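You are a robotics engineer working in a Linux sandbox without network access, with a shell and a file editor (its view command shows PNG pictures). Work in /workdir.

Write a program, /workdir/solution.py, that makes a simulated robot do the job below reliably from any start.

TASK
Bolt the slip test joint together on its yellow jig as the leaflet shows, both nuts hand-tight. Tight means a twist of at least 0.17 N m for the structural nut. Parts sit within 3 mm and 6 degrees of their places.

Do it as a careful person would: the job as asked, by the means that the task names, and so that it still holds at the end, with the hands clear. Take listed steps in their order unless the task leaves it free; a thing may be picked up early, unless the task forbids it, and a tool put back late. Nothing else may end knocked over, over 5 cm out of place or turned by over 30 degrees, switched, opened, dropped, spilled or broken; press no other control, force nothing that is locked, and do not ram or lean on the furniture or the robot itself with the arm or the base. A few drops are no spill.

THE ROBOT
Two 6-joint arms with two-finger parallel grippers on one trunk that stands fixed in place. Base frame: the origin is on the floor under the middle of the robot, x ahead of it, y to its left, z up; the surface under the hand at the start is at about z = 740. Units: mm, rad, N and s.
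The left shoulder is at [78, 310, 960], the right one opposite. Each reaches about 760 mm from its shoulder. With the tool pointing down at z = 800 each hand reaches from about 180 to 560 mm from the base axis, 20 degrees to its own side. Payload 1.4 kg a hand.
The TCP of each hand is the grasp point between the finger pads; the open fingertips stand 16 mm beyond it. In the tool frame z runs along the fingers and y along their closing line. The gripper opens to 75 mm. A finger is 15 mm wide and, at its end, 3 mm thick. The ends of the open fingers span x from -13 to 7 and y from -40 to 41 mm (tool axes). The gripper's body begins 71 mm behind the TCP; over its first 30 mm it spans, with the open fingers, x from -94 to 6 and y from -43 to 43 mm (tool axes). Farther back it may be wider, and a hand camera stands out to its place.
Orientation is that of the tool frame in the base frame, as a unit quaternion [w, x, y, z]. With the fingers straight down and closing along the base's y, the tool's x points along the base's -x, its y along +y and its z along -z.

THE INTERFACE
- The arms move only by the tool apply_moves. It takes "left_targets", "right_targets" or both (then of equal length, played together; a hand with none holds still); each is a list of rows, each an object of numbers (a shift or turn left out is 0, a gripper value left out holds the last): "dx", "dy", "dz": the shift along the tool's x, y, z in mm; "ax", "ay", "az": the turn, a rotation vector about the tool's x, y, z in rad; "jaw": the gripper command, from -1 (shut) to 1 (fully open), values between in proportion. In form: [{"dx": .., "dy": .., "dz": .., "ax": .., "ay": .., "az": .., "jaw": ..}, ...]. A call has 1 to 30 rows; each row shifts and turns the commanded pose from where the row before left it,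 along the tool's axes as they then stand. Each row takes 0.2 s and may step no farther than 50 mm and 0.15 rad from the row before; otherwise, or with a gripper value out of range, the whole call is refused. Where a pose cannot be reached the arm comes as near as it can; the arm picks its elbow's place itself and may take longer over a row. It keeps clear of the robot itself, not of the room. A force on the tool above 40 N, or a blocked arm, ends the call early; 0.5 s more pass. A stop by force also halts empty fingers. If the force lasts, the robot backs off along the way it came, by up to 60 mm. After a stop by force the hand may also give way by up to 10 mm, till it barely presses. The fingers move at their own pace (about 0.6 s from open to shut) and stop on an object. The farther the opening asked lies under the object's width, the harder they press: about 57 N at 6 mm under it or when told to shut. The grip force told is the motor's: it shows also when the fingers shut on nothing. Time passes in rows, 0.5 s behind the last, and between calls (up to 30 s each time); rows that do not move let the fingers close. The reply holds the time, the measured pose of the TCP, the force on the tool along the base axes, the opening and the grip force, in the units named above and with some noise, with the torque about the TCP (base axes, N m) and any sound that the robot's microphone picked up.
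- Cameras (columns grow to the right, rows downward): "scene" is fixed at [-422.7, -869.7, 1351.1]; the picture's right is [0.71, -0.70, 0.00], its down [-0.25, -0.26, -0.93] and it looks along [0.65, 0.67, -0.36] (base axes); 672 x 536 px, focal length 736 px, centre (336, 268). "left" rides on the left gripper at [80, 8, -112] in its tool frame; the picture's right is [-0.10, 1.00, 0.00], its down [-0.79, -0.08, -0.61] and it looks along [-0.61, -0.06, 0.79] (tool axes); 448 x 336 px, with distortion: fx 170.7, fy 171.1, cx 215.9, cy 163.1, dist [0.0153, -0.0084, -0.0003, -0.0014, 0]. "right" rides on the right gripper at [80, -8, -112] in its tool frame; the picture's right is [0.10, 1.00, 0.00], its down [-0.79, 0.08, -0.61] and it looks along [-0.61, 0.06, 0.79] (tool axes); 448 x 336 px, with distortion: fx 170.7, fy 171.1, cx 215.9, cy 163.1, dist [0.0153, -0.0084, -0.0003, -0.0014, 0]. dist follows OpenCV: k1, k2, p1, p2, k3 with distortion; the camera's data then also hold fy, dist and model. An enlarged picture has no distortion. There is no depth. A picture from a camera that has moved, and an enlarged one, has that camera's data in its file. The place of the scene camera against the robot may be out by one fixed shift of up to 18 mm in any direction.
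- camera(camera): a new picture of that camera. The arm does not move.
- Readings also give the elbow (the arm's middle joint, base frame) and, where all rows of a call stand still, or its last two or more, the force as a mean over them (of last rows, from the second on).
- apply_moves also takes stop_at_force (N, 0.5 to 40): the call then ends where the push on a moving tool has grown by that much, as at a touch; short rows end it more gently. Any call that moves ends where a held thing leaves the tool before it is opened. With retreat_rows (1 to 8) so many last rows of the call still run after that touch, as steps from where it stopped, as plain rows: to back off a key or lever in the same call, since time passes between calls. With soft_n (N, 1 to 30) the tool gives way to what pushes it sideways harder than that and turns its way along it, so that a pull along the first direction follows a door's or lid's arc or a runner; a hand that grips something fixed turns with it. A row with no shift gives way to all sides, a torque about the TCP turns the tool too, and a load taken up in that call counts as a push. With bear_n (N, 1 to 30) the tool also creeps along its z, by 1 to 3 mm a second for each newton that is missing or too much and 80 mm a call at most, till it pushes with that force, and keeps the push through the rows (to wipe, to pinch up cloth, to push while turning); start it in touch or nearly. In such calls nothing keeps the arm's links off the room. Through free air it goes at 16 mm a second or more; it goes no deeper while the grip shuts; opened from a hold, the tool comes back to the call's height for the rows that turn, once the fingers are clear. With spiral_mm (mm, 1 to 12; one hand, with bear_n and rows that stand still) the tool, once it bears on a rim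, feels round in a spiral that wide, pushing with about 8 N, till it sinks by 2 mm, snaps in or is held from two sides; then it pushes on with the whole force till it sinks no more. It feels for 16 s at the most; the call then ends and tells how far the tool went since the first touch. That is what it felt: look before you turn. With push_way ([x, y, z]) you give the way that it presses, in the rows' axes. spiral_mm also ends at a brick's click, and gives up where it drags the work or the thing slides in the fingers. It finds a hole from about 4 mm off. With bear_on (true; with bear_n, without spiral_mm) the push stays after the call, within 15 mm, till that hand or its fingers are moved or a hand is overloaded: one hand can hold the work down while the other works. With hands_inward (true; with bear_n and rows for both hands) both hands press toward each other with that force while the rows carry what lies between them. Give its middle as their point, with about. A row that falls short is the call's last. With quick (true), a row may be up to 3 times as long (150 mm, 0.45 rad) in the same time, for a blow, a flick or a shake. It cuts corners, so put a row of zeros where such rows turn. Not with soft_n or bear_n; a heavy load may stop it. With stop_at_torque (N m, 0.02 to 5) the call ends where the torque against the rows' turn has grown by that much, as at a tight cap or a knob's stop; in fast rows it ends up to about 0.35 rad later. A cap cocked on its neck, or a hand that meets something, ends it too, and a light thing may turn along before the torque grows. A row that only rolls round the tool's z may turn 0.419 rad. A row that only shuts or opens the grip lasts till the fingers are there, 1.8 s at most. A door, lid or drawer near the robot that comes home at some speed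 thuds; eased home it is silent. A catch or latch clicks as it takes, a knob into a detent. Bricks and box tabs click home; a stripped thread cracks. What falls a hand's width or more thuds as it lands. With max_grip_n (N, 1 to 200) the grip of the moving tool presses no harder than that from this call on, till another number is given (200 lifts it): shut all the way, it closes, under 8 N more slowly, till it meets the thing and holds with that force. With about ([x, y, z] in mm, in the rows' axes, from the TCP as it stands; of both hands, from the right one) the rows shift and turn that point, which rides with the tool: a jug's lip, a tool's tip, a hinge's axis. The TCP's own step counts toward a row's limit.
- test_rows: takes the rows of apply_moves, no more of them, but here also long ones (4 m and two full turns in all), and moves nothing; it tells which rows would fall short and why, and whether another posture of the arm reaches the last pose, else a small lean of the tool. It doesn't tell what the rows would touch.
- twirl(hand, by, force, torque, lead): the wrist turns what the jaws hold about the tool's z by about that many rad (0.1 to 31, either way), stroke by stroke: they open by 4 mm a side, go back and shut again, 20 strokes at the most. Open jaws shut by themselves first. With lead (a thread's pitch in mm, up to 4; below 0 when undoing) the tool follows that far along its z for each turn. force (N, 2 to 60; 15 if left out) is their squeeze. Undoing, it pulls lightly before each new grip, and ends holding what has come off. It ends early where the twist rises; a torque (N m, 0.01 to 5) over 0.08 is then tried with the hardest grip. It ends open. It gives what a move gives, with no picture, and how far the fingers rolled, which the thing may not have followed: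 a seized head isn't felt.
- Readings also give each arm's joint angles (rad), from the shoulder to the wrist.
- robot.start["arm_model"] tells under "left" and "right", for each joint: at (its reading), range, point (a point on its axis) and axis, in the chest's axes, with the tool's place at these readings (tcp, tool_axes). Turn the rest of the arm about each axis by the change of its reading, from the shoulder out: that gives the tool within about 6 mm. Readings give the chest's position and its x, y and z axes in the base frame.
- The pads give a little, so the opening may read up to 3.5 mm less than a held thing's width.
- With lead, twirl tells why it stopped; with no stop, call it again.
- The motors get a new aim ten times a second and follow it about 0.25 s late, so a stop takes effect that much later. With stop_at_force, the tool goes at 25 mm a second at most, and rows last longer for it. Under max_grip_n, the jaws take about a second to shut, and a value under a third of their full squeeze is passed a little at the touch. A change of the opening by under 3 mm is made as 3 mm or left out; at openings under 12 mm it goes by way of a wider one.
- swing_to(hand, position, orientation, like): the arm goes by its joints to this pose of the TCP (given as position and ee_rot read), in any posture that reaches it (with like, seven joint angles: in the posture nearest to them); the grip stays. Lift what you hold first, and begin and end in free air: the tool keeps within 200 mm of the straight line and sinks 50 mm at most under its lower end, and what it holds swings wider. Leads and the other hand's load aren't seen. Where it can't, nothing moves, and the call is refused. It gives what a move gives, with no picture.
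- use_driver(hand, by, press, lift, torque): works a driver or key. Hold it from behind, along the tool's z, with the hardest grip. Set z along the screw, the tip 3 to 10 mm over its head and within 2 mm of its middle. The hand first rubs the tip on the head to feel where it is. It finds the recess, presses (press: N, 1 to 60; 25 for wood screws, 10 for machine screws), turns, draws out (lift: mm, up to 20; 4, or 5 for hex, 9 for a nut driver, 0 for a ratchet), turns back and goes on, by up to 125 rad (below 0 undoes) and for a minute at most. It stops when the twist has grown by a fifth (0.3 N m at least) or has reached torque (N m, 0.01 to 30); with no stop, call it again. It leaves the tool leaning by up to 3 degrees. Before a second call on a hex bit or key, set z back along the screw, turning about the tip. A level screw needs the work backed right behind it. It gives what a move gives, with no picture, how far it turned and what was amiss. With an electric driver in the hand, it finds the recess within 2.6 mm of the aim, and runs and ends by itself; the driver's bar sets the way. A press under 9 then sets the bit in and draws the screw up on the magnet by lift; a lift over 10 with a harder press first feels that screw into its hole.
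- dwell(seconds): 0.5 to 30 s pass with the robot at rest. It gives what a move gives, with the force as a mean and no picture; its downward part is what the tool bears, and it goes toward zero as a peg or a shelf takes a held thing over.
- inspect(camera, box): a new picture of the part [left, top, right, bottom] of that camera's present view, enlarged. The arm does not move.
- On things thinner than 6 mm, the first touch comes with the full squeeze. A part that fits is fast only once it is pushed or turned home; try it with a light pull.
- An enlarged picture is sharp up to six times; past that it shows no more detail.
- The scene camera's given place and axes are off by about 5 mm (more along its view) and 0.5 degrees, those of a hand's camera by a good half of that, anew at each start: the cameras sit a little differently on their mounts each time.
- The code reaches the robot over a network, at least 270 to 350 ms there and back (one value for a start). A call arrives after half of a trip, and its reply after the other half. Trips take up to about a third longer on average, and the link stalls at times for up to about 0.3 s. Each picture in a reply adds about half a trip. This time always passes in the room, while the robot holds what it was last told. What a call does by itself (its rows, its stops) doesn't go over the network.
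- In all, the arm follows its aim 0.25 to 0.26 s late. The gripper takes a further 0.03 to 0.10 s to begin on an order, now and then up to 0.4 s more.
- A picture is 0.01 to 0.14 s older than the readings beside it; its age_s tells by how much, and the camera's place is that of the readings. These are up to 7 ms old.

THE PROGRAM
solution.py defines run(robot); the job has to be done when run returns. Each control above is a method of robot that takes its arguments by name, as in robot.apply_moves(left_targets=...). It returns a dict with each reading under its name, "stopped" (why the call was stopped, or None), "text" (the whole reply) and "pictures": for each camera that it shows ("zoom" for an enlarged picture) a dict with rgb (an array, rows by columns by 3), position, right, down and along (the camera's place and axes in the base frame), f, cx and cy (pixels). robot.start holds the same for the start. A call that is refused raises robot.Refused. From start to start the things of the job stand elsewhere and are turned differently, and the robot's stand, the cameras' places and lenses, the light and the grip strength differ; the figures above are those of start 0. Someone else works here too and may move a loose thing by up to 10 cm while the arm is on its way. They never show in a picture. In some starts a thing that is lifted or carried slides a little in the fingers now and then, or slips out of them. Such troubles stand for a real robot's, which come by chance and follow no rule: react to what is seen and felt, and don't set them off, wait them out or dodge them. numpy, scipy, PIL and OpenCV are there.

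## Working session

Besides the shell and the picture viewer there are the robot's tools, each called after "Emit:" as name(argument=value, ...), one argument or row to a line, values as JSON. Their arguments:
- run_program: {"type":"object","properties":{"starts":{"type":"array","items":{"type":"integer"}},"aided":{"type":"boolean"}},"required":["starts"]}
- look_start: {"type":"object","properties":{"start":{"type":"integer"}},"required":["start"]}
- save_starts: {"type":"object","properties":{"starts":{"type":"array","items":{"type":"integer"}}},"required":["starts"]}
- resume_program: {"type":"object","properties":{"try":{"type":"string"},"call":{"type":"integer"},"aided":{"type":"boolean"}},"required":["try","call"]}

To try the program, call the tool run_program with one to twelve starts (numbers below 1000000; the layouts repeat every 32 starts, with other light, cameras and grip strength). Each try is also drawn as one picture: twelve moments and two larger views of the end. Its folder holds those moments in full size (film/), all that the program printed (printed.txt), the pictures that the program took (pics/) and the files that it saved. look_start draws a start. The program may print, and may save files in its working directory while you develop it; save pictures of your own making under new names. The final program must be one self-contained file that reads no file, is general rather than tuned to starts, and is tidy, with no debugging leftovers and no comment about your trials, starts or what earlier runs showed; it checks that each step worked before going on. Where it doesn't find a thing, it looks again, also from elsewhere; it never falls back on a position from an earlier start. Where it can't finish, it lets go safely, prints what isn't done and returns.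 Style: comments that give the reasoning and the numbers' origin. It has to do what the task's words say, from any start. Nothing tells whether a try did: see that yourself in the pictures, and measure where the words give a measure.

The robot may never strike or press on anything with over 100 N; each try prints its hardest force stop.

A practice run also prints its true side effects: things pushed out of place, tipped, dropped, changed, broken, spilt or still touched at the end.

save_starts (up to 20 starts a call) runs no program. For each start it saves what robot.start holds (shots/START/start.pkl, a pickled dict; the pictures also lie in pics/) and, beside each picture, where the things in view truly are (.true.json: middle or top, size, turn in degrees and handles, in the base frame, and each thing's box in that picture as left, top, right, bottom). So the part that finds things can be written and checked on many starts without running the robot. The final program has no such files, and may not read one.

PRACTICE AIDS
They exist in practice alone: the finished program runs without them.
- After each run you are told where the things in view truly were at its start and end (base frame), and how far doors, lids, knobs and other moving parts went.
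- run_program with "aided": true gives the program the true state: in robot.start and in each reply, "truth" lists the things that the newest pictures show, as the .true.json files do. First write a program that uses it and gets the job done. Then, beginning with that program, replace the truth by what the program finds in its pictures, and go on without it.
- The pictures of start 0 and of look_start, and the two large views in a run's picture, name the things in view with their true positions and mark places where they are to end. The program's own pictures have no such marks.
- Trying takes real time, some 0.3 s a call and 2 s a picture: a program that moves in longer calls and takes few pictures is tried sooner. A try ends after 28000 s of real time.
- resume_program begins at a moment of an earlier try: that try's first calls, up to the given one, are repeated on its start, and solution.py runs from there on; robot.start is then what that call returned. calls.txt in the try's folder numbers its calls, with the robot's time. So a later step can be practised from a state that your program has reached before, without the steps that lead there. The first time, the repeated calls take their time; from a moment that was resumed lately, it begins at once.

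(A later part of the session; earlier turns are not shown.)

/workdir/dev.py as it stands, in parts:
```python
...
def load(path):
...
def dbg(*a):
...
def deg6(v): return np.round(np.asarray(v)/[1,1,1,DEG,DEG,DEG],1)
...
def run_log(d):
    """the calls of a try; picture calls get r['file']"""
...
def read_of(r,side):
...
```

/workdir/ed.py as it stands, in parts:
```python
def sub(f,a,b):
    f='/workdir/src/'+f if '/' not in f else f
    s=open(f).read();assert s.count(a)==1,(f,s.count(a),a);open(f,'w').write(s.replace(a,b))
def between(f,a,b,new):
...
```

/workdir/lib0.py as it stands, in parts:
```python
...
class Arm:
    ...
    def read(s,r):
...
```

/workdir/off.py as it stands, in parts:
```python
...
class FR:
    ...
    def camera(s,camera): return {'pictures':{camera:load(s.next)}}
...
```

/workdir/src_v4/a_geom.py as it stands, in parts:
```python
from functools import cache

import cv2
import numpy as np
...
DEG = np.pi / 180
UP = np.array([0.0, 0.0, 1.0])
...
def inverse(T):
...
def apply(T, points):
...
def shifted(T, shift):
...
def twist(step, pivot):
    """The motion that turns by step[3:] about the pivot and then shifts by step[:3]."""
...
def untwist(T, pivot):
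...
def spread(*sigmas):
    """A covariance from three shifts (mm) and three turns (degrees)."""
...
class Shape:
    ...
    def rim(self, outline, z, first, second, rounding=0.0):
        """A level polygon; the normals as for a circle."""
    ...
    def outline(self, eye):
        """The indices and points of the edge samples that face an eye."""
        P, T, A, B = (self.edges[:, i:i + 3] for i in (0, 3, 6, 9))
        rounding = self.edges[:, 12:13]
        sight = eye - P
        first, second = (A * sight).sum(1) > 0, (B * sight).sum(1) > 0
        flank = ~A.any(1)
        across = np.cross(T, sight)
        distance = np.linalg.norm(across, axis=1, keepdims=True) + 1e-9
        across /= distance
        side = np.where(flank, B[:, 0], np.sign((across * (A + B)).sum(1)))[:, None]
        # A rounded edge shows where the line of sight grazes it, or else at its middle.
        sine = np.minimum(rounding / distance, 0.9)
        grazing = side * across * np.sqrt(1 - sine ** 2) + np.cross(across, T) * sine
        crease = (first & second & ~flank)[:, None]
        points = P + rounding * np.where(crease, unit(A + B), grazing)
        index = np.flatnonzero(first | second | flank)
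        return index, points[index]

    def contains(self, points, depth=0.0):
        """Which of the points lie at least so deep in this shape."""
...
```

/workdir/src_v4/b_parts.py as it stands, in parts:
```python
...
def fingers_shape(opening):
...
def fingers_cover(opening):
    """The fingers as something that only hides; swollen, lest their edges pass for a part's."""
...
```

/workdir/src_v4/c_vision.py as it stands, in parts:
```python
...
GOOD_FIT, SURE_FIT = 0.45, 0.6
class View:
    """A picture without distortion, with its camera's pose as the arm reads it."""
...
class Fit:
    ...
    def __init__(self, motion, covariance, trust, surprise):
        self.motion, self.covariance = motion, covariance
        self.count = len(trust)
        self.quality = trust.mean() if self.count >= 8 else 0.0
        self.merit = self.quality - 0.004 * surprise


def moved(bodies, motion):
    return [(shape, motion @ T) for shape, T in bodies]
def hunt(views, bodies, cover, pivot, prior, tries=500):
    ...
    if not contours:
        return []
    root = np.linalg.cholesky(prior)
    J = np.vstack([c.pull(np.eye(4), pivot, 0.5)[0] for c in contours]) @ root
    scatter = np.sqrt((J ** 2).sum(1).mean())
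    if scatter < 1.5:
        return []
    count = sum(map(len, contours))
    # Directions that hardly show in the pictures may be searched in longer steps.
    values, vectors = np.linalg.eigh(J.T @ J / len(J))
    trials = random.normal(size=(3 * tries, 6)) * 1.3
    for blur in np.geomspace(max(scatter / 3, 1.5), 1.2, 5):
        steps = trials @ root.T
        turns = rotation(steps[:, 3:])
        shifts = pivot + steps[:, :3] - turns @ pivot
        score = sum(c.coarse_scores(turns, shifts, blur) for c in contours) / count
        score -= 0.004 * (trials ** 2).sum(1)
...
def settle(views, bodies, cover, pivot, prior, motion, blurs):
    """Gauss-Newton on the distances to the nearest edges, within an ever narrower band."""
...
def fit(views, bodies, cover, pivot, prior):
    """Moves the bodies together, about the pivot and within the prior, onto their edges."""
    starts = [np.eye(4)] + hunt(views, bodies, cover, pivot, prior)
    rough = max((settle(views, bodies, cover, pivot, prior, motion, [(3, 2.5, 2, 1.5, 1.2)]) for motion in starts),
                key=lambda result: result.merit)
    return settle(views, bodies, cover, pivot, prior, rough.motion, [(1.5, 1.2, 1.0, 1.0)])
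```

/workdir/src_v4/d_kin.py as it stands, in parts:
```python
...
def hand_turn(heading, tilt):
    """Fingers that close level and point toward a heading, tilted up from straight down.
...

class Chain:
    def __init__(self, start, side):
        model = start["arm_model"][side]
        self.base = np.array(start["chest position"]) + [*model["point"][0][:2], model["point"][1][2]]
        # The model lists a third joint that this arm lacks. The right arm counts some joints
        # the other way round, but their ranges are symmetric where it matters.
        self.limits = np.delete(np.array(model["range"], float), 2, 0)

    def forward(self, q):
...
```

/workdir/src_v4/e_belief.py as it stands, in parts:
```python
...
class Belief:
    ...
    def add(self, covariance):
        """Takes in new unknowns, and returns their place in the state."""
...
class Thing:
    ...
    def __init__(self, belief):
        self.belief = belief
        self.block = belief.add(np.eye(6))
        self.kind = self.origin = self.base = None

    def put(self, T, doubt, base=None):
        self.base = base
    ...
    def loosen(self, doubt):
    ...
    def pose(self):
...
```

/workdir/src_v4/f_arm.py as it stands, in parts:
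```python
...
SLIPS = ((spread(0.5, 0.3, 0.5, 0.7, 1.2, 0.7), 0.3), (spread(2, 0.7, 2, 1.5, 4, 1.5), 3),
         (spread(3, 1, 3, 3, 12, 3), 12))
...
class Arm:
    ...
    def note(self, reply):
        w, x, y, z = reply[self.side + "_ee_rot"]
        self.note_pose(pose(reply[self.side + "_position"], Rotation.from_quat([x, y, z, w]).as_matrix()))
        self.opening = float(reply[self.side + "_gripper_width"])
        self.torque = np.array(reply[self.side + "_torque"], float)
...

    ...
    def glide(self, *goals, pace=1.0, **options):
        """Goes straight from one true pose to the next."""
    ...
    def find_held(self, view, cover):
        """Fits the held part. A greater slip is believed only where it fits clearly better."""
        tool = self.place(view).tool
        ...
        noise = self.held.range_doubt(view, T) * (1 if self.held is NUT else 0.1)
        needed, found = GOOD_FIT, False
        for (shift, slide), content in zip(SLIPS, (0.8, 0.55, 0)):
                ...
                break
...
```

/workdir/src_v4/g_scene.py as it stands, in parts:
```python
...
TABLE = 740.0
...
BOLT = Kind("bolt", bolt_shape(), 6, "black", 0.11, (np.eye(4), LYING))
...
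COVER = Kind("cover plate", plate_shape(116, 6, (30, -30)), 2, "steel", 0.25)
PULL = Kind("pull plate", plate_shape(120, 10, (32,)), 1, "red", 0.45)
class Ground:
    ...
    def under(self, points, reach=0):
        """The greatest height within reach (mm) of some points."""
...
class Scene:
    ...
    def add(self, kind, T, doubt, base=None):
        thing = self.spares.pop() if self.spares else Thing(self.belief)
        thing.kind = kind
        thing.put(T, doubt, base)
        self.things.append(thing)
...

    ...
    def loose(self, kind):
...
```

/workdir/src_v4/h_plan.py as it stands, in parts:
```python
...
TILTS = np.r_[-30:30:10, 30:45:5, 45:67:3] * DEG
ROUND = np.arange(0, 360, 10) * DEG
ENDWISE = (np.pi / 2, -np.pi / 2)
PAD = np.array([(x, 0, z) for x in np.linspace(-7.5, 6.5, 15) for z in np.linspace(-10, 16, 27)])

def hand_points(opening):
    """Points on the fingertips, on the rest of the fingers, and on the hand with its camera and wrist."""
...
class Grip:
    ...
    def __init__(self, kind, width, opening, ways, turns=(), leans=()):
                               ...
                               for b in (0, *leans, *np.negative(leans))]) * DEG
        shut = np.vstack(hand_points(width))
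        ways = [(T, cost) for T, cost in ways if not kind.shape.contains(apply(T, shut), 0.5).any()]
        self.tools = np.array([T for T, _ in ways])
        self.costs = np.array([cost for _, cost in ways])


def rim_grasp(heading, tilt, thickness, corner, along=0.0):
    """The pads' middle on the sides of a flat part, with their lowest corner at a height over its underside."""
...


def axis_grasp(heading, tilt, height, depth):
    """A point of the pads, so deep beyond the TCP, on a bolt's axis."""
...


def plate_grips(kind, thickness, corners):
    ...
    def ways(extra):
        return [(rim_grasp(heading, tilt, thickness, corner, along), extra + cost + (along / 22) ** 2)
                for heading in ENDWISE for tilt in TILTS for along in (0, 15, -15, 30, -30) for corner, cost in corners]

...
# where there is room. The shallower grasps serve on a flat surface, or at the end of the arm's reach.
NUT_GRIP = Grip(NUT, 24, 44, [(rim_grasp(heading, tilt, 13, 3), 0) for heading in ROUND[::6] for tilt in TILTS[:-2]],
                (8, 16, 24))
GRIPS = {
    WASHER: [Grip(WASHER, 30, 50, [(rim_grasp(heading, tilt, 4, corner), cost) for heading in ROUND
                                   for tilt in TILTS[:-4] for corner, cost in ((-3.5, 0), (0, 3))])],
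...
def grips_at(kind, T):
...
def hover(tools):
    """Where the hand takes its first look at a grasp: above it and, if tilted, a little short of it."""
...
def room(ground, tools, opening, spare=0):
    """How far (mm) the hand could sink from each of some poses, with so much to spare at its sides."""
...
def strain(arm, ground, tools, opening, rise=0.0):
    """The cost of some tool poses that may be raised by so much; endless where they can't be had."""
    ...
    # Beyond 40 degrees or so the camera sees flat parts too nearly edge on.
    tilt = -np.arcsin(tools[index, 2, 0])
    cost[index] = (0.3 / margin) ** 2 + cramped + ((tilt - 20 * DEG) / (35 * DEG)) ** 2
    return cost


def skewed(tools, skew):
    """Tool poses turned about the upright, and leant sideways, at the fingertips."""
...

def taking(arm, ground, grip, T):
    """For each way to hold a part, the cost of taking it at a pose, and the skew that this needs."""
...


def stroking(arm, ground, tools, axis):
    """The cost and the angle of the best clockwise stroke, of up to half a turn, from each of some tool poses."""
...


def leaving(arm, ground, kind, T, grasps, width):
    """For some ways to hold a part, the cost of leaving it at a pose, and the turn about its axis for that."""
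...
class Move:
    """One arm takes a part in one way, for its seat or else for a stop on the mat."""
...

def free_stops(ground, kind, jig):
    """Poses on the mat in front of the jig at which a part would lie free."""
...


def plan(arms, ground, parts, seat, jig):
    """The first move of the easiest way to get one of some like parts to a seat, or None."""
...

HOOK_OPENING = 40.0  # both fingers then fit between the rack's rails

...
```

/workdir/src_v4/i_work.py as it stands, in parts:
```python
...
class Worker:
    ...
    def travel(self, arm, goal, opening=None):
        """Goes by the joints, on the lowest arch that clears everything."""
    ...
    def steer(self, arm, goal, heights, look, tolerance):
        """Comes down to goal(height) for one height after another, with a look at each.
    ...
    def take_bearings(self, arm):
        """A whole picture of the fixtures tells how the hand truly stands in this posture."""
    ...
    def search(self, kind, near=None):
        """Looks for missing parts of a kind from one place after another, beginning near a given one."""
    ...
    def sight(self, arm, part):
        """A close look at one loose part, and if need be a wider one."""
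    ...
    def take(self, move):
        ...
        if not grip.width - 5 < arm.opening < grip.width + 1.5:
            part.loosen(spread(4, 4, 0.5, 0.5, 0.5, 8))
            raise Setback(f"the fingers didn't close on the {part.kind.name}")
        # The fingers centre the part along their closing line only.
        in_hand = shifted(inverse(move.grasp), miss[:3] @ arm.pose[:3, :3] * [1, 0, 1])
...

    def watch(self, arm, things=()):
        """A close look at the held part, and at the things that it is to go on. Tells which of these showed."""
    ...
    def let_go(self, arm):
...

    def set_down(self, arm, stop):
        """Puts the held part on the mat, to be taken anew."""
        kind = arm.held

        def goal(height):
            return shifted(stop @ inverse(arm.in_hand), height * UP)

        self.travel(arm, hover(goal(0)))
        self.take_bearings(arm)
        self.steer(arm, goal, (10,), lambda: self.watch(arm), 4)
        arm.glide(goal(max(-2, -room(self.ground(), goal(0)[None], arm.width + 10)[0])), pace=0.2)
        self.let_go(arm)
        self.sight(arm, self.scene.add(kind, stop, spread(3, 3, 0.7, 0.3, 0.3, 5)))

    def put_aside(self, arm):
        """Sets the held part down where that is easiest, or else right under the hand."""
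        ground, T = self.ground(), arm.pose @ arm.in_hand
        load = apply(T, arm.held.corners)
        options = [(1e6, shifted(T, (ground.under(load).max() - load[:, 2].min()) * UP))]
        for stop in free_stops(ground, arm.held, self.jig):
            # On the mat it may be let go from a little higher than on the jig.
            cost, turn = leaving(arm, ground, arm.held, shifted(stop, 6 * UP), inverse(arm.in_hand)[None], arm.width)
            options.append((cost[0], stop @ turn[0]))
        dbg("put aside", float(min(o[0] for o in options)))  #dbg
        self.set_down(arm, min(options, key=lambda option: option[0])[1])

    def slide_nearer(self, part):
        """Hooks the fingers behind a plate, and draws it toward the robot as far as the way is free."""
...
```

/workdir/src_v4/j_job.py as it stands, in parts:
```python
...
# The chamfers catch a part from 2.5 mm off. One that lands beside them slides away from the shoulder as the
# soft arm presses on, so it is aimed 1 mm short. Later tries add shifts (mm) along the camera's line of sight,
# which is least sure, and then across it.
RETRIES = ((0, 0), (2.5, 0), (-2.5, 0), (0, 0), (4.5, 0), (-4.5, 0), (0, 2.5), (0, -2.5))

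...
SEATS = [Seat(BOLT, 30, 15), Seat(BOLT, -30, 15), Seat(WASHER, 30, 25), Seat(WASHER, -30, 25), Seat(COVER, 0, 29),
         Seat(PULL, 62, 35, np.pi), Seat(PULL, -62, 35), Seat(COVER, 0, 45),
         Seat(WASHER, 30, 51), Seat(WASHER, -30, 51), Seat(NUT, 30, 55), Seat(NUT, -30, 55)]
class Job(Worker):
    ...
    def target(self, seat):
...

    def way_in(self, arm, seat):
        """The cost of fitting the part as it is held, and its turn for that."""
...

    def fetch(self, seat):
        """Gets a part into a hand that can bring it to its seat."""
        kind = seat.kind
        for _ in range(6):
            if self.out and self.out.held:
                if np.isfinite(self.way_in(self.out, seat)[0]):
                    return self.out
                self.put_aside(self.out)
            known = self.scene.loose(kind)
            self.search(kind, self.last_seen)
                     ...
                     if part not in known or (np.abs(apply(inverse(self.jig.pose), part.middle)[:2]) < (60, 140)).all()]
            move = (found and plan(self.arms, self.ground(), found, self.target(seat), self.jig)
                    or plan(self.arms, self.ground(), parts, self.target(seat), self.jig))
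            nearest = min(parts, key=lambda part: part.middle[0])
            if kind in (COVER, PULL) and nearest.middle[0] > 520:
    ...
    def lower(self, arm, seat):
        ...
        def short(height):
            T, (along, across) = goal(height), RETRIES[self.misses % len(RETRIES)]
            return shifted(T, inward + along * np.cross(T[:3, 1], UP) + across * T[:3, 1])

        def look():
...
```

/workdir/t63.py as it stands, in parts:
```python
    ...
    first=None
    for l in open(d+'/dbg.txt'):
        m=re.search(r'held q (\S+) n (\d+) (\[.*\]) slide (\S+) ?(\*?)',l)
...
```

```bash
cd /workdir; cat > t65.py <<'E'
"""replays find_held on the first picture after each plate grasp"""
import sys,os
if os.environ.get('SRC'):
    s=open('/workdir/dev.py').read().replace('/workdir/src/','/workdir/'+os.environ['SRC']+'/');exec(s)
else: from dev import *
import re
for d in sys.argv[1:]:
    L=run_log(d);sh={};lines=open(d+'/dbg.txt').read().split('\n')
    fl=[eval(l.split('fingers ')[1]) for l in lines if ' fingers [' in l];sh=dict(zip(('right','left'),fl))
    for i,l in enumerate(lines):
        m=re.search(r'take (cover plate|pull plate) \[.*\] (\w+) cost \S+ ht (-?\d+)/(-?\d+)',l)
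        if not m or int(m[4])<44: continue
        kind=COVER if m[1][0]=='c' else PULL;side=m[2]
        h=next(x for x in lines[i:] if 'held q' in x);n=int(h.split()[0])
        tt=next((x for x in lines[i:] if 'lowered' in x),'')[-4:]
        v=View(load(L[n][2]['file']));op=L[n-1][2][side+'_gripper_width']
        st=inverse(read_of(L[0][2],side))@View({**L[0][2]['pictures'][side],'rgb':np.full((336,448,3),9,np.uint8)}).camera
        tool=v.camera@inverse(st);v.camera=tool@shifted(st,np.array(sh[side]));v.tool=tool
        A=Arm.__new__(Arm);A.place=lambda v:v;A.opening=op;A.held=kind
        best=None
        tilt=min(TILTS,key=lambda t:abs(t/DEG-int(m[4])))
        for hd in ENDWISE[:1+(kind is PULL)]:
          for along in (0,15,-15):
            ih=inverse(rim_grasp(hd,tilt,*((6,-3) if kind is COVER else (10,-1)),along))
            r=fit([v],[(kind.shape,tool@ih)],[(fingers_cover(op),tool)],apply(tool,[0,0,10]),spread(2,2,1,1,1,1))
            if best is None or r.quality*r.count>best[0]: best=(r.quality*r.count,ih,along)
        A.in_hand=best[1];log=[];dbg=lambda *a:log.append('%.2f/%d%s'%(a[1],a[3],a[-1]))
        A.find_held(v,[]);H=inverse(A.in_hand)
        print(d[-3:],n,kind.name[:4],'tilt %.0f along %d ->'%(tilt/DEG,best[2]),'%.1f'%-np.degrees(np.arcsin(H[2,0])),(H[:3,3]-inverse(best[1])[:3,3]).round(1),log,tt)
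E
R="runs/015_start195 runs/015_start207 runs/015_start221 runs/015_start223 runs/015_start219 runs/012_start0 runs/012_start7"
python - <<'E'
from ed import *
sub('a_geom.py','''        first, second = (A * sight).sum(1) > 0, (B * sight).sum(1) > 0
''','''        # A face that is seen edge on doesn't count, or all its edges would fit one line in the picture.
        first, second = (A * sight).sum(1) > 1, (B * sight).sum(1) > 1
''')
sub('c_vision.py','''        self.merit = self.quality - 0.004 * surprise
''','''        self.merit = self.quality - 0.004 * surprise
        # Of two poses of one thing, that which explains more edges is better, even if some of them are faint.
        self.evidence = self.count * (self.merit - 0.35)
''')
sub('c_vision.py','''    rough = max((settle(views, bodies, cover, pivot, prior, motion, [(3, 2.5, 2, 1.5, 1.2)]) for motion in starts),
                key=lambda result: result.merit)
''','''    rough = max((settle(views, bodies, cover, pivot, prior, motion, [(3, 2.5, 2, 1.5), (1.2,)]) for motion in starts),
                key=lambda result: result.evidence)
''')
between('f_arm.py','''        needed, found = GOOD_FIT, False''',None,'''        needed = 0
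        for (shift, slide), content in zip(SLIPS, (0.8, 0.55, 0)):
            doubt = turn @ shift @ turn.T + spread(0, 0, slide, 0, 0, 0) + np.outer(spin, spin)
            result = fit([view], [(self.held.shape, T)], cover, pivot, doubt + noise)
            better = result.quality > GOOD_FIT and result.count > 25 and result.evidence > needed
            dbg("   held q", result.quality, "n", result.count, deg6(untwist(inverse(tool) @ result.motion @ tool, np.array([0, 0, 10.]))), "slide", slide, "*" * int(better))  #dbg
            if better:
                step = doubt @ np.linalg.solve(doubt + noise, untwist(result.motion, pivot))
                self.in_hand = inverse(tool) @ twist(step, pivot) @ T
                needed = result.evidence + 0.07 * result.count
                if result.quality > content:
                    break
        return needed > 0
''')
E
(SRC=src_v4 python t65.py $R > /tmp/a.txt 2>&1) & python t65.py $R > /tmp/b.txt 2>&1; wait; cat /tmp/a.txt; echo; cat /tmp/b.txt
```

```text
195 130 cove tilt 45 along 0 -> 44.9 [-0.2 -1.1  0.3] ['0.75/441*', '0.77/443'] 0 t0
195 157 pull tilt 48 along 15 -> 48.1 [-0.1 -1.9 -1.3] ['0.76/381*', '0.76/382'] 0 t0
195 241 cove tilt 54 along 15 -> 58.8 [-0.7 -2.3  5.1] ['0.74/419*', '0.83/218*'] 0 t0
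207 161 pull tilt 54 along 0 -> 54.6 [-0.1 -6.3 -0.2] ['0.67/356*', '0.81/351*'] 0 t1
207 197 pull tilt 51 along 15 -> 58.4 [-0.4 -2.9  5.3] ['0.70/367*', '0.92/362*'] 0 t0
207 242 cove tilt 51 along -15 -> 51.2 [-0.3 -2.1 -1. ] ['0.78/421*', '0.83/419'] 0 t0
221 137 cove tilt 45 along 0 -> 44.9 [ 0.  -2.3 -1.1] ['0.79/440*', '0.81/442'] 0 t0
221 199 pull tilt 51 along 15 -> 60.4 [ 0.  -1.8 10.3] ['0.52/170*', '0.93/366*'] 0 t0
221 227 cove tilt 54 along 15 -> 58.0 [-0.5 -7.   3. ] ['0.66/418*', '0.89/217*'] 0 t5
223 134 cove tilt 45 along 0 -> 45.0 [-0.1 -1.4 -2.4] ['0.77/443*', '0.78/443'] 0 t0
223 161 pull tilt 51 along 0 -> 51.2 [ 0.  -1.7 -0.7] ['0.78/364*', '0.78/363'] 0 t0
223 243 cove tilt 54 along 0 -> 56.4 [-0.1 -1.8  0.3] ['0.90/219*'] 0 t2
rt0 154 cove tilt 51 along 0 -> 50.9 [-0.  -0.4 -2.3] ['0.87/423*'] 0 t0
rt0 179 pull tilt 48 along 0 -> 49.5 [ 0.  -2.3  5.7] ['0.44/400', '0.77/388*'] 0 t0
rt0 238 pull tilt 45 along 0 -> 45.4 [-0.3 -0.8  1.3] ['0.81/398*'] 0 t0
rt0 263 cove tilt 54 along 15 -> 60.0 [-0.4 -5.9  7. ] ['0.75/417*', '0.88/216*'] 0 t6
rt7 154 cove tilt 45 along 0 -> 45.1 [ 0.1 -1.6 -2.2] ['0.80/442*'] 0 t1
rt7 154 cove tilt 45 along 0 -> 45.1 [ 0.1 -1.6 -2.2] ['0.80/442*'] 0 t1
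rt7 179 pull tilt 45 along -15 -> 45.4 [-0.2  2.3  1.5] ['0.85/377*'] 0 t0
rt7 259 cove tilt 54 along 15 -> 57.7 [ 0.2 -3.3  3.2] ['0.77/416*', '0.88/217*'] 0 t0

195 130 cove tilt 45 along 0 -> 44.9 [-0.2 -1.1  0.3] [] 0 t0
195 157 pull tilt 48 along 0 -> 62.3 [-0.1  2.3 14.9] [] 0 t0
195 241 cove tilt 54 along 0 -> 58.7 [-0.8 11.9  5.1] [] 0 t0
207 161 pull tilt 54 along 0 -> 54.6 [-0.1 -6.3 -0.2] [] 0 t1
207 197 pull tilt 51 along 15 -> 51.6 [ 0.1 -7.5 -0.2] [] 0 t0
207 242 cove tilt 51 along -15 -> 51.2 [-0.  -4.7 -0.7] [] 0 t0
221 137 cove tilt 45 along 0 -> 44.9 [-0.1 -4.5 -0.6] [] 0 t0
221 199 pull tilt 51 along 15 -> 60.3 [ 0.  -1.8 10.3] [] 0 t0
221 227 cove tilt 54 along 15 -> 53.6 [-0.1 -6.1 -1.5] [] 0 t5
223 134 cove tilt 45 along 0 -> 45.0 [-0.1 -2.3 -2.2] [] 0 t0
223 161 pull tilt 51 along 0 -> 51.2 [-0.1 -3.  -0.6] [] 0 t0
223 243 cove tilt 54 along 0 -> 56.4 [-0.1 -1.8  0.3] [] 0 t2
rt0 154 cove tilt 51 along 0 -> 50.9 [-0.  -0.4 -2.3] [] 0 t0
rt0 179 pull tilt 48 along 0 -> 49.5 [ 0.  -2.2  5.7] [] 0 t0
rt0 238 pull tilt 45 along 0 -> 45.4 [-0.3 -0.8  1.3] [] 0 t0
rt0 263 cove tilt 54 along 15 -> 54.0 [ 0.2 -1.3  0.2] [] 0 t6
rt7 154 cove tilt 45 along 0 -> 45.1 [ 0.1 -1.6 -2.2] [] 0 t1
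rt7 154 cove tilt 45 along 0 -> 45.1 [ 0.1 -1.6 -2.2] [] 0 t1
rt7 179 pull tilt 45 along -15 -> 45.4 [-0.2  2.3  1.5] [] 0 t0
rt7 259 cove tilt 54 along 15 -> 54.5 [ 0.  -2.8 -0.3] [] 0 t0
```

```bash
cd /workdir; sed -i "s/^else: from dev import \*/else: exec(open('\/workdir\/dev.py').read())/" t65.py; sed -i "s/A.in_hand=best\[1\];log/best=best if not os.environ.get('AL') else (0,inverse(best[1]),0) and best;A.in_hand=best[1];log/; s/,log,tt)/,log,tt,'eye %.1f'%(apply(H@inverse(tool),v.camera[:3,3])[2]-kind.corners[:,2].max()))/" t65.py; python t65.py runs/015_start195 runs/015_start221 runs/015_start223 runs/015_start207
```

```text
195 130 cove tilt 45 along 0 -> 44.9 [-0.2 -1.1  0.3] ['0.75/441*', '0.77/443', '0.77/443'] 0 t0 eye 29.1
195 157 pull tilt 48 along 0 -> 62.3 [-0.1  2.3 14.9] ['0.48/367*', '0.57/193', '0.83/194*'] 0 t0 eye 0.0
195 241 cove tilt 54 along 0 -> 58.7 [-0.8 11.9  5.1] ['0.49/391*', '0.69/217', '0.82/217*'] 0 t0 eye 0.0
221 137 cove tilt 45 along 0 -> 44.9 [-0.1 -4.5 -0.6] ['0.79/440*', '0.81/442*'] 0 t0 eye 29.1
221 199 pull tilt 51 along 15 -> 60.3 [ 0.  -1.8 10.3] ['0.51/170*', '0.88/203*'] 0 t0 eye 0.0
221 227 cove tilt 54 along 15 -> 53.6 [-0.1 -6.1 -1.5] ['0.65/417*', '0.88/405*'] 0 t5 eye 5.8
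223 134 cove tilt 45 along 0 -> 45.0 [-0.1 -2.3 -2.2] ['0.77/442*', '0.78/443*'] 0 t0 eye 26.6
223 161 pull tilt 51 along 0 -> 51.2 [-0.1 -3.  -0.6] ['0.78/364*', '0.78/364*'] 0 t0 eye 9.7
223 243 cove tilt 54 along 0 -> 56.4 [-0.1 -1.8  0.3] ['0.90/219*'] 0 t2 eye -0.0
207 161 pull tilt 54 along 0 -> 54.6 [-0.1 -6.3 -0.2] ['0.67/356*', '0.81/351*'] 0 t1 eye 3.3
207 197 pull tilt 51 along 15 -> 51.6 [ 0.1 -7.5 -0.2] ['0.70/369*', '0.79/372*'] 0 t0 eye 11.4
207 242 cove tilt 51 along -15 -> 51.2 [-0.  -4.7 -0.7] ['0.78/422*', '0.83/419*'] 0 t0 eye 14.9
```

```bash
cd /workdir; cat t30.py; cat mock.py | head -80
```

```text
from off import *
from truth import truth
KN={'structural bolt':BOLT,'structural nut':NUT,'hardened washer':WASHER,'cover plate':COVER,'pull plate':PULL,'bolt board':TRAY,'plate board':RACK}
LEAF={0:36,2:38,24:14,3:-37,15:-15,23:-5,1:0,16:21,7:16,28:0,26:-17,10:-22}
SEATS=[(BOLT,30,15,0),(BOLT,-30,15,0),(WASHER,30,25,0),(WASHER,-30,25,0),(COVER,0,29,0),(PULL,62,35,np.pi),(PULL,-62,35,0),(COVER,0,45,0),(WASHER,30,51,0),(WASHER,-30,51,0),(NUT,30,55,0),(NUT,-30,55,0)]
r=FR('runs/009_start0')
def build(st):
    B=Belief();arms=[Arm(r,s,B) for s in('right','left')];S=Scene(B);TR=truth(st);d=spread(1,1,1,1,1,1)
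    W=[t['centre'] for t in TR if 'washer' in t['name']];jy=min((-100,-50,0,50,100),key=lambda y:abs(y-255-np.mean([w[1]-35 for w in W])))
    J=S.add(JIG,pose([550,jy,740]),d);S.add(TUB,pose([605,jy-488,740]),d);S.add(LEAFLET,pose([725,jy+LEAF.get(st,0),740]),d)
    pulls=sorted([t['centre'][0] for t in TR if t['name']=='pull plate'])
    for t in TR:
        k=KN.get(t['name'])
        if not k: continue
        yaw=(t['yaw']+90)*DEG;p=[*t['centre'][:2],t['foot_top_z'][0]]
        if k is BOLT and t['centre'][2]<755: T=pose([p[0]-4.7,p[1],740],0)@LYING
        elif k is PULL: T=pose(p,wrap(yaw,np.pi)+(np.pi if p[0]<630 else 0))
        else: T=pose(p,yaw)
        S.add(k,T,d)
    if not S.loose(TRAY): S.add(TRAY,pose([np.mean([w[0] for w in W])+55,np.mean([w[1] for w in W])-35,740]),d)
    if not S.loose(RACK): C=[t for t in TR if 'plate' in t['name']];S.add(RACK,pose([*np.mean([t['centre'][:2] for t in C],0),740],wrap((C[0]['yaw']+90)*DEG,np.pi)),d)
    return arms,S,J,d
def ht(T): return '%d/%d'%(np.degrees(np.arctan2(-T[0,1],T[1,1])),-np.degrees(np.arcsin(T[2,0])))
if __name__=='__main__':
  for st in map(int,sys.argv[1:]):
    arms,S,J,d=build(st);line=f'{st}:';t0=time.time()
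    for kind,y,z,yaw in SEATS:
        seat=J.pose@pose([0,y,z],yaw)
        for leg in range(3):
            if not S.loose(kind): line+=' (none)';break
            G=Ground(S.things);m=plan(arms,G,S.loose(kind),seat,J)
            if kind is PULL and (m is None or m.cost>7):
                p=S.loose(kind)[0];c,a,T=hook(arms,G,p);line+=f' hook(was {m.cost if m else 99:.1f}) c{c:.1f} {ht(p.pose@T)} m{a.margin(p.pose@T):.2f}';p.put(shifted(p.pose,[-85,0,0]),d);continue
            if m is None: line+=f' **{kind.name} NO PLAN {[p.middle.round() for p in S.loose(kind)]}**';break
            if m.cost>4.5 or m.stop is not None or leg: line+=f' {kind.name[:4]}{m.part.middle[0]:.0f}{m.arm.side[0].upper()} c{m.cost:.1f} {ht(m.tool)} m{m.arm.margin(m.tool):.2f}'+(f' sk{(m.skew/DEG).round()}' if m.skew.any() else '')+(' >mat' if m.stop is not None else ';')
            if m.stop is None: m.part.put(seat,d,J);break
            m.part.put(m.stop,d)
    print(line,f'[{time.time()-t0:.0f}s]',flush=True)
"""mock.py START..: runs the whole flow against a perfect robot with stubbed vision (finds Python errors, bad rows, collisions)."""
import t30
from t30 import *
import dev
G=dev.__dict__
for k in ('tru',): G[k]=lambda *a:''
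G['ht']=ht;G['checkpoint']=lambda job:None;G['restore']=lambda job:None
class Refused(Exception): pass
class Mock:
    Refused=Refused
    def __init__(s,st):
        s.start=pickle.load(open('shots/%d/start.pkl'%st,'rb'));s.T={k:read_of(s.start,k) for k in('left','right')};s.w={'left':75.,'right':75.};s.t=0;s.turn={};s.calls=0;s.pics=0;s.minm=9;s.worst=(99,)
    def reply(s,stopped=None):
        r={'stopped':stopped}
        for k,T in s.T.items():
            x,y,z,w=Rotation.from_matrix(T[:3,:3]).as_quat();r.update({k+'_position':T[:3,3],k+'_ee_rot':[w,x,y,z],k+'_gripper_width':s.w[k],k+'_torque':[0,0,0],k+'_contact_force':[0,0,0]})
        return r
    def apply_moves(s,left_targets=None,right_targets=None,stop_at_torque=None,**kw):
        k='left' if left_targets else 'right';rows=left_targets or right_targets;arm=next(a for a in s.job.arms if a.side==k);assert 1<=len(rows)<=30;s.calls+=1;s.t+=.8
        for row in rows:
            v=np.array([row[c] for c in ROW_KEYS]);assert np.isfinite(v).all()
            if np.linalg.norm(v[:3])>50 or np.linalg.norm(v[3:])>.15: raise Refused('step %s'%v)
        for row in rows:
            v=np.array([row[c] for c in ROW_KEYS]);T=s.T[k]@pose(v[:3],rotation(v[3:]));s.t+=.2
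            m=arm.chain.joints(T)[1];s.minm=min(s.minm,m)
            if m<=0: print('   UNREACHABLE',k,T[:3,3],ht(T));return {**s.reply(),'out of reach':1}
            if stop_at_torque:
                b=np.sign(T[1,3]-s.job.jig.pose[1,3]);d=-yaw_of(T@inverse(s.T[k]))
                if s.turn.get(b,0)+d>6.6*2*np.pi: return s.reply('the torque rose')
                s.turn[b]=s.turn.get(b,0)+d
            s.T[k]=T
            if 'jaw' in row:
                s.w[k]=(row['jaw']+1)*37.5
                if row['jaw']==-1: s.w[k]=s.width()
        return s.reply()
def photo(arm,box=None):
    v=type('V',(),{})();v.read=arm.read;arm.robot.t+=.5;arm.robot.pics+=1;return arm.place(v)
Arm.photo=photo;Arm.find_fingers=lambda a:True;Arm.find_held=lambda a,v,c:True;Scene.measure=lambda *a:True
for st in map(int,sys.argv[1:] if __name__=='__main__' else []):
    VERB[0]=bool(os.environ.get('V'));t0=time.time()
    R=Mock(st);job=Job(R);R.job=job;_,S,J,d=build(st)
    for t in S.things: job.scene.add(t.kind,t.pose,d)
    job.jig=job.scene.loose(JIG)[0];job.survey=lambda:None
    for k in NEEDED:
        if len(job.scene.loose(k))<NEEDED[k]: print('  only',len(job.scene.loose(k)),k.name)
    take=job.take
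    def take2(m): R.width=lambda:m.grip.width-1;take(m)
    job.take=take2;job.scan=lambda *a:None
    try: job.work()
    except Setback as e: print('  gave up',e)
    job.stand_back();print(st,'done',len(job.done),'time %.0f calls %d pics %d min margin %.3f real %.0f'%(R.t,R.calls,R.pics,R.minm,time.time()-t0),flush=True)
```

```bash
cd /workdir; python - <<'E'
from ed import *
sub('c_vision.py','''        self.evidence = self.count * (self.merit - 0.35)
''','''        self.evidence = self.count * (self.quality - 0.35)
''')
sub('c_vision.py','''                key=lambda result: result.evidence)
''','''                key=lambda result: result.evidence + result.count * (result.merit - result.quality))
''')
sub('f_arm.py','''                if result.quality > content:
                    break
''','''            if needed and result.quality > content:
                break
''')
sub('h_plan.py','''        shut = np.vstack(hand_points(width))
        ways = [(T, cost) for T, cost in ways if not kind.shape.contains(apply(T, shut), 0.5).any()]
''','''        # Only the pads may touch the part.
        shut, fingers, edges = np.vstack(hand_points(width)), fingers_shape(width), kind.shape.edges[::3, :3]
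        ways = [(T, cost) for T, cost in ways if not kind.shape.contains(apply(T, shut), 0.5).any()
                and not (kind is BOLT and fingers.contains(apply(inverse(T), edges)).any())]
''')
between('h_plan.py','def rim_grasp(','def axis_grasp(','''def rim_way(heading, tilt, thickness, corner, cost=0.0, along=0.0):
    """The pads' middle on the sides of a flat part, with their lowest corner at a height over its underside.

    It costs more as the camera nears the plane of the part's top, since it then can't tell how the part leans.
    """
    R = hand_turn(heading, tilt)
    pad = PAD @ R.T
    height = corner - pad[:, 2].min()
    touch = pad[np.abs(pad[:, 2] + height - thickness / 2) <= thickness / 2].mean(0)
    T = pose([-touch[0], along - touch[1], height], R)
    return T, cost + (14 / max(apply(T, CAMERA)[2] - thickness, 4)) ** 3


''')
sub('h_plan.py','''(rim_grasp(heading, tilt, thickness, corner, along), extra + cost + (along / 22) ** 2)''','''rim_way(heading, tilt, thickness, corner, extra + cost + (along / 22) ** 2, along)''')
sub('h_plan.py','''[(rim_grasp(heading, tilt, 13, 3), 0) for heading in ROUND[::6] for tilt in TILTS[:-2]],
                (8, 16, 24))''','''[rim_way(heading, tilt, 13, 3) for heading in ROUND[::6] for tilt in TILTS[:-2]], (8, 16, 24))''')
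sub('h_plan.py','''[(rim_grasp(heading, tilt, 4, corner), cost) for heading in ROUND''','''[rim_way(heading, tilt, 4, corner, cost) for heading in ROUND''')
sub('h_plan.py','''PAD = np.array(''','''CAMERA = np.array([80.0, 0.0, -112.0])
PAD = np.array(''')
between('h_plan.py','def free_stops(','HOOK_OPENING =','''class Planner:
    """Ways to get a part of some kind to a seat, at once or by way of a stop on the mat."""

    def __init__(self, arms, ground, kind, seat, jig):
        self.arms, self.ground, self.kind, self.seat, self.jig = arms, ground, kind, seat, jig
        self.fitting = cache(self.fitting)

    def fitting(self, arm, grip):
        """For each way to hold the part, the cost of fitting it. That takes a steadier hand than picking it up."""
        cost = 1.5 * leaving(arm, self.ground, self.kind, self.seat, grip.tools, grip.width)[0]
        # A bolt that is held far from the side swings in the fingers as its head meets the pocket's rim.
        return cost + (self.kind is BOLT) * np.interp(tilt_of(grip.tools), (48 * DEG, 58 * DEG), (0, 6))

    def stops(self):
        """Poses on the mat in front of the jig at which the part would lie free, each with the cost from there on."""
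        kind, ground = self.kind, self.ground
        patch = np.mgrid[-70:71:10, -70:71:10, :1].reshape(3, -1).T
        places = [place for place in apply(self.jig.pose, [(x, y, 2) for x in (-210, -150) for y in (-80, 0, 80)])
                  if ground.under(place + patch, 6).max() < TABLE + 4]
        for stance in kind.stances:
            yaws = np.arange(0, 2 * np.pi / (kind.alike if stance[2, 2] > 0.5 else 1) - 0.01, np.pi / 3)
            for stop in (pose(place, yaw) @ stance for place in places for yaw in yaws):
                costs = [strain(arm, ground, stop @ grip.tools, grip.opening) + grip.costs + self.fitting(arm, grip)
                         for arm in self.arms for grip in grips_at(kind, stop)]
                # A stop from which the seat can't be reached still beats leaving the part where it is.
                yield stop, min(200, *map(np.min, costs))

    def first_move(self, parts):
        """The first move of the easiest way for any of some parts, or None."""
        first = {(part, arm, grip): taking(arm, self.ground, grip, part)
                 for part in parts for arm in self.arms for grip in grips_at(self.kind, part.pose)}
        first = {key: value for key, value in first.items() if np.isfinite(value[0]).any()}

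        def moves(onward, stop=None):
            for (part, arm, grip), (cost, skews) in first.items():
                total = cost + onward(arm, grip)
                way = total.argmin()
                yield Move(total[way], part, arm, grip, way, skews[way], stop)

        options = list(moves(self.fitting))
        if options and min(move.cost for move in options) > 6:
            for stop, rest in self.stops():
                options += moves(lambda arm, grip: 2.6 + rest + strain(arm, self.ground, stop @ grip.tools, grip.width + 10),
                                 stop)
        return min((move for move in options if np.isfinite(move.cost)), key=lambda move: move.cost, default=None)


''')
sub('h_plan.py','''    tilt = -np.arcsin(tools[index, 2, 0])
    cost[index] = (0.3 / margin) ** 2 + cramped + ((tilt - 20 * DEG) / (35 * DEG)) ** 2
''','''    cost[index] = (0.3 / margin) ** 2 + cramped + ((tilt_of(tools[index]) - 20 * DEG) / (35 * DEG)) ** 2
''')
sub('d_kin.py','''class Chain:''','''def tilt_of(tools):
    return np.arctan2(-tools[..., 2, 0], -tools[..., 2, 2])


class Chain:''')
between('h_plan.py','def taking(','def stroking(','''def taking(arm, ground, grip, part):
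    """For each way to hold a part, the cost of taking it where it is, and the skew that this needs."""
    tools = part.pose @ grip.tools
    costs = np.array([strain(arm, ground, skewed(tools, skew), grip.opening) + skew @ skew / (15 * DEG) ** 2
                      for skew in grip.skews])
    for failed in part.failed:
        # What has failed once is likely to fail again, and so is all that is much like it.
        apart = np.linalg.norm((tools - failed) * [3, 3, 3, 1 / 12], axis=(1, 2))
        costs += 3 * np.exp(-apart ** 2)
    return costs.min(0) + grip.costs, grip.skews[costs.argmin(0)]


''')
sub('e_belief.py','''        self.kind = self.origin = self.base = None
''','''        self.kind = self.origin = self.base = None
        self.failed = []  # tool poses in which the fingers didn't get hold of it
''')
sub('g_scene.py','''        thing.kind = kind
''','''        thing.kind, thing.failed = kind, []
''')
sub('i_work.py','''            part.loosen(spread(4, 4, 0.5, 0.5, 0.5, 8))
''','''            part.loosen(spread(4, 4, 0.5, 0.5, 0.5, 8))
            part.failed.append(part.pose @ move.grasp)
''')
between('i_work.py','    def set_down(','    def slide_nearer(','''    def set_down(self, arm, stop, turn=np.eye(4)):
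        """Puts the held part on the mat, to be taken anew. A turn about its own axis makes no difference to that."""
        kind = arm.held

        def goal(height):
            return shifted(stop @ turn @ inverse(arm.in_hand), height * UP)

        self.travel(arm, hover(goal(0)))
        self.take_bearings(arm)
        self.steer(arm, goal, (10,), lambda: self.watch(arm), 4)
        arm.glide(goal(max(-2, -room(self.ground(), goal(0)[None], arm.width + 10)[0])), pace=0.2)
        self.let_go(arm)
        self.sight(arm, self.scene.add(kind, stop, spread(3, 3, 0.7, 0.3, 0.3, 5)))

    def put_aside(self, arm, planner):
        """Sets the held part down where it is easily taken anew, or else right under the hand."""
        ground, T = planner.ground, arm.pose @ arm.in_hand
        load = apply(T, arm.held.corners)
        options = [(1e6, shifted(T, (ground.under(load).max() - load[:, 2].min()) * UP), np.eye(4))]
        for stop, rest in planner.stops():
            # On the mat it may be let go from a little higher than on the jig.
            cost, turn = leaving(arm, ground, arm.held, shifted(stop, 6 * UP), inverse(arm.in_hand)[None], arm.width)
            options.append((cost[0] + rest, stop, turn[0]))
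        dbg("put aside", float(min(o[0] for o in options)))  #dbg
        self.set_down(arm, *min(options, key=lambda option: option[0])[1:])

''')
sub('j_job.py','''    def way_in(self, arm, seat):''','''    def planner(self, seat):
        return Planner(self.arms, self.ground(), seat.kind, self.target(seat), self.jig)

    def way_in(self, arm, seat):''')
sub('j_job.py','''                if np.isfinite(self.way_in(self.out, seat)[0]):
                    return self.out
                self.put_aside(self.out)
''','''                # After every third miss the part is taken anew, as the hold may be to blame.
                if np.isfinite(self.way_in(self.out, seat)[0]) and not (held and self.misses % 3 == 0 < self.misses):
                    return self.out
                self.put_aside(self.out, self.planner(seat))
            held = False
''')
sub('j_job.py','''        kind = seat.kind
        for _ in range(6):''','''        kind, held = seat.kind, True
        for _ in range(6):''')
sub('j_job.py','''            move = (found and plan(self.arms, self.ground(), found, self.target(seat), self.jig)
                    or plan(self.arms, self.ground(), parts, self.target(seat), self.jig))
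''','''            planner = self.planner(seat)
            move = found and planner.first_move(found) or planner.first_move(parts)
''')
sub('j_job.py','''self.put_aside(self.out)
''','''self.put_aside(self.out, self.planner(SEATS[len(self.done)]))
''')
sub('j_job.py','''RETRIES = ((0, 0), (2.5, 0), (-2.5, 0), (0, 0), (4.5, 0), (-4.5, 0), (0, 2.5), (0, -2.5))''','''RETRIES = ((0, 0), (2, 0), (-2.5, 0), (0, 0), (4, 0), (-4.5, 0), (0, 2.5), (0, -2.5))''')
sub('j_job.py','''            return shifted(T, inward + along * np.cross(T[:3, 1], UP) + across * T[:3, 1])
''','''            sight = np.cross(T[:3, 1], UP)
            return shifted(T, inward + along * np.copysign(1, sight @ inward) * sight + across * T[:3, 1])
''')
sub('j_job.py','''Later tries add shifts (mm) along the camera's line of sight,
# which is least sure, and then across it.''','''Later tries add shifts (mm) along the camera's line of sight,
# which is least sure, first toward the shoulder, and then across it.''')
E
sed -i 's/m=plan(arms,G,S.loose(kind),seat,J)/m=Planner(arms,G,kind,seat,J).first_move(S.loose(kind))/' t30.py; sed -n '/def fetch/,/def lower/p' src/j_job.py
```

```text
    def fetch(self, seat):
        """Gets a part into a hand that can bring it to its seat."""
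        kind, held = seat.kind, True
        for _ in range(6):
            if self.out and self.out.held:
                # After every third miss the part is taken anew, as the hold may be to blame.
                if np.isfinite(self.way_in(self.out, seat)[0]) and not (held and self.misses % 3 == 0 < self.misses):
                    return self.out
                self.put_aside(self.out, self.planner(seat))
            held = False
            known = self.scene.loose(kind)
            self.search(kind, self.last_seen)
            self.last_seen = None
            parts = self.scene.loose(kind)
            if not parts:
                raise Setback(f"no {kind.name} is to be seen")
            # A part that was lost or has missed its seat goes first, as it may lie on others or in their way.
            found = [part for part in parts
                     if part not in known or (np.abs(apply(inverse(self.jig.pose), part.middle)[:2]) < (60, 140)).all()]
            planner = self.planner(seat)
            move = found and planner.first_move(found) or planner.first_move(parts)
            nearest = min(parts, key=lambda part: part.middle[0])
            if kind in (COVER, PULL) and nearest.middle[0] > 520:
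                if (move is None or move.cost > (7 if nearest.middle[0] > 610 else 14)) and self.slide_nearer(nearest):
                    continue
            if move is None:
                # They may have been mistaken, so they are looked for anew.
                for part in parts:
                    self.scene.forget(part)
                raise Setback(f"no {kind.name} is within reach")
            self.take(move)
            if move.stop is not None:
                self.set_down(move.arm, move.stop)
        raise Setback(f"no hold on a {kind.name} would do")

    def lower(self, arm, seat):
```

```bash
cd /workdir; python - <<'E'
from ed import *
between('j_job.py','        kind, held = seat.kind, True','            known = self.scene.loose(kind)','''        kind = seat.kind
        if self.out and self.out.held and self.misses in (3, 6, 9):
            # The hold may be to blame for so many misses.
            self.put_aside(self.out, self.planner(seat))
        for _ in range(6):
            if self.out and self.out.held:
                if np.isfinite(self.way_in(self.out, seat)[0]):
                    return self.out
                self.put_aside(self.out, self.planner(seat))
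''')
sub('i_work.py','''        """Puts the held part on the mat, to be taken anew. A turn about its own axis makes no difference to that."""''','''        """Puts the held part on the mat, turned about its own axis, to be taken anew."""''')
sub('i_work.py','''        self.sight(arm, self.scene.add(kind, stop, spread(3, 3, 0.7, 0.3, 0.3, 5)))
''','''        # A lying part rolls onto a flat.
        rest = stop @ turn if stop[2, 2] > 0.5 else stop
        self.sight(arm, self.scene.add(kind, rest, spread(3, 3, 0.7, 0.3, 0.3, 5)))
''')
E
(timeout 570 python t30.py $(seq 0 15) > /tmp/a.txt 2>&1 &  timeout 570 python t30.py $(seq 16 31) > /tmp/b.txt 2>&1; wait); cat /tmp/a.txt /tmp/b.txt | sed 's/hook(was [0-9.]*) c[0-9.]* [-0-9/]* m[0-9.]*/hook/g' | cut -c1-330
```

```text
0: bolt722R c13.9 0/44 m0.89 >mat bolt342L c9.8 59/-39 m0.47; hook pull580L c5.4 -77/29 m0.68 sk[14.  0.] >mat pull400R c1.3 89/35 m1.01; cove505R c6.0 74/47 m0.42 sk[-14.   0.]; [27s]
1: bolt759R c7.3 5/59 m0.29 sk[4. 0.] >mat bolt400L c0.4 -80/29 m1.00; hook pull590L c5.1 -70/45 m0.67 sk[21.  0.]; [18s]
2: bolt716R c15.1 0/39 m0.55 sk[  0. -10.] >mat bolt342L c9.7 59/-39 m0.50; hook pull581L c4.8 -75/29 m0.66 sk[7. 0.] >mat pull400R c1.3 89/35 m1.01; cove507L c5.9 -82/50 m0.61; [26s]
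16: bolt793R c28.1 7/66 m0.08 sk[4. 0.]; hook pull586L c6.5 -75/39 m0.61 sk[14.  0.] >mat pull400R c1.5 89/40 m0.97; cove431L c5.3 -75/47 m0.54 sk[14.  0.]; [22s]
17: hook pull588L c4.8 -64/48 m0.72 sk[21.  0.]; [14s]
18: hook pull585L c6.8 -73/29 m0.64 sk[21.  0.] >mat pull400R c1.5 89/40 m1.03; cove431L c5.6 -79/47 m0.45 sk[14.  0.]; [19s]
19: hook pull586L c6.9 -79/39 m0.63 sk[14.  0.] >mat pull400R c1.5 89/40 m0.97; cove431L c5.4 -79/47 m0.50 sk[14.  0.]; [19s]
```

```bash
cd /workdir; python - <<'E'
from ed import *
between('h_plan.py','''        for stance in kind.stances:
            yaws =''','''    def first_move(''','''        for place, stance in ((place, stance) for place in places for stance in kind.stances):
            stops, rests = [pose(place, yaw) @ stance for yaw in ROUND[::6]], []
            for stop in stops[:max(6 // kind.alike, 1) if stance[2, 2] > 0.5 else 6]:
                costs = [strain(arm, ground, stop @ grip.tools, grip.opening) + grip.costs + self.fitting(arm, grip)
                         for arm in self.arms for grip in grips_at(kind, stop)]
                # A stop from which the seat can't be reached still beats leaving the part where it is.
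                rests.append(min(200, *map(np.min, costs)))
            yield from zip(stops, cycle(rests))

''')
sub('a_geom.py','from functools import cache\n','from functools import cache\nfrom itertools import cycle\n')
between('i_work.py','    def set_down(','    def slide_nearer(','''    def set_down(self, arm, stop):
        """Puts the held part on the mat, to be taken anew."""
        kind = arm.held

        def goal(height):
            return shifted(stop @ inverse(arm.in_hand), height * UP)

        self.travel(arm, hover(goal(0)))
        self.take_bearings(arm)
        self.steer(arm, goal, (10,), lambda: self.watch(arm), 4)
        arm.glide(goal(max(-2, -room(self.ground(), goal(0)[None], arm.width + 10)[0])), pace=0.2)
        self.let_go(arm)
        self.sight(arm, self.scene.add(kind, stop, spread(3, 3, 0.7, 0.3, 0.3, 5)))

    def put_aside(self, arm, planner):
        """Sets the held part down where it is easily taken anew, or else right under the hand."""
        ground, T = planner.ground, arm.pose @ arm.in_hand
        load = apply(T, arm.held.corners)
        options = [(1e6, shifted(T, (ground.under(load).max() - load[:, 2].min()) * UP))]
        for stop, rest in planner.stops():
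            # Where the fingers have no room lower down, it may fall the last 8 mm onto the mat.
            options.append((rest + strain(arm, ground, (stop @ inverse(arm.in_hand))[None], arm.width + 10, 8)[0], stop))
        dbg("put aside", float(min(o[0] for o in options)))  #dbg
        self.set_down(arm, min(options, key=lambda option: option[0])[1])

''')
E
timeout 100 python -X faulthandler -c "
import faulthandler,sys;faulthandler.dump_traceback_later(80)
sys.argv=['t30.py','3'];exec(open('t30.py').read())" 2>&1 | tail -12 | cut -c1-400
```

```text
3: hook(was 17.7) c0.8 5/47 m0.69 pull583L c5.0 -77/34 m0.70 sk[7. 0.] >mat pull400R c1.3 89/29 m1.11; cove509L c5.9 -83/19 m0.78 >mat cove340R c3.0 89/35 m0.94; [21s]
```

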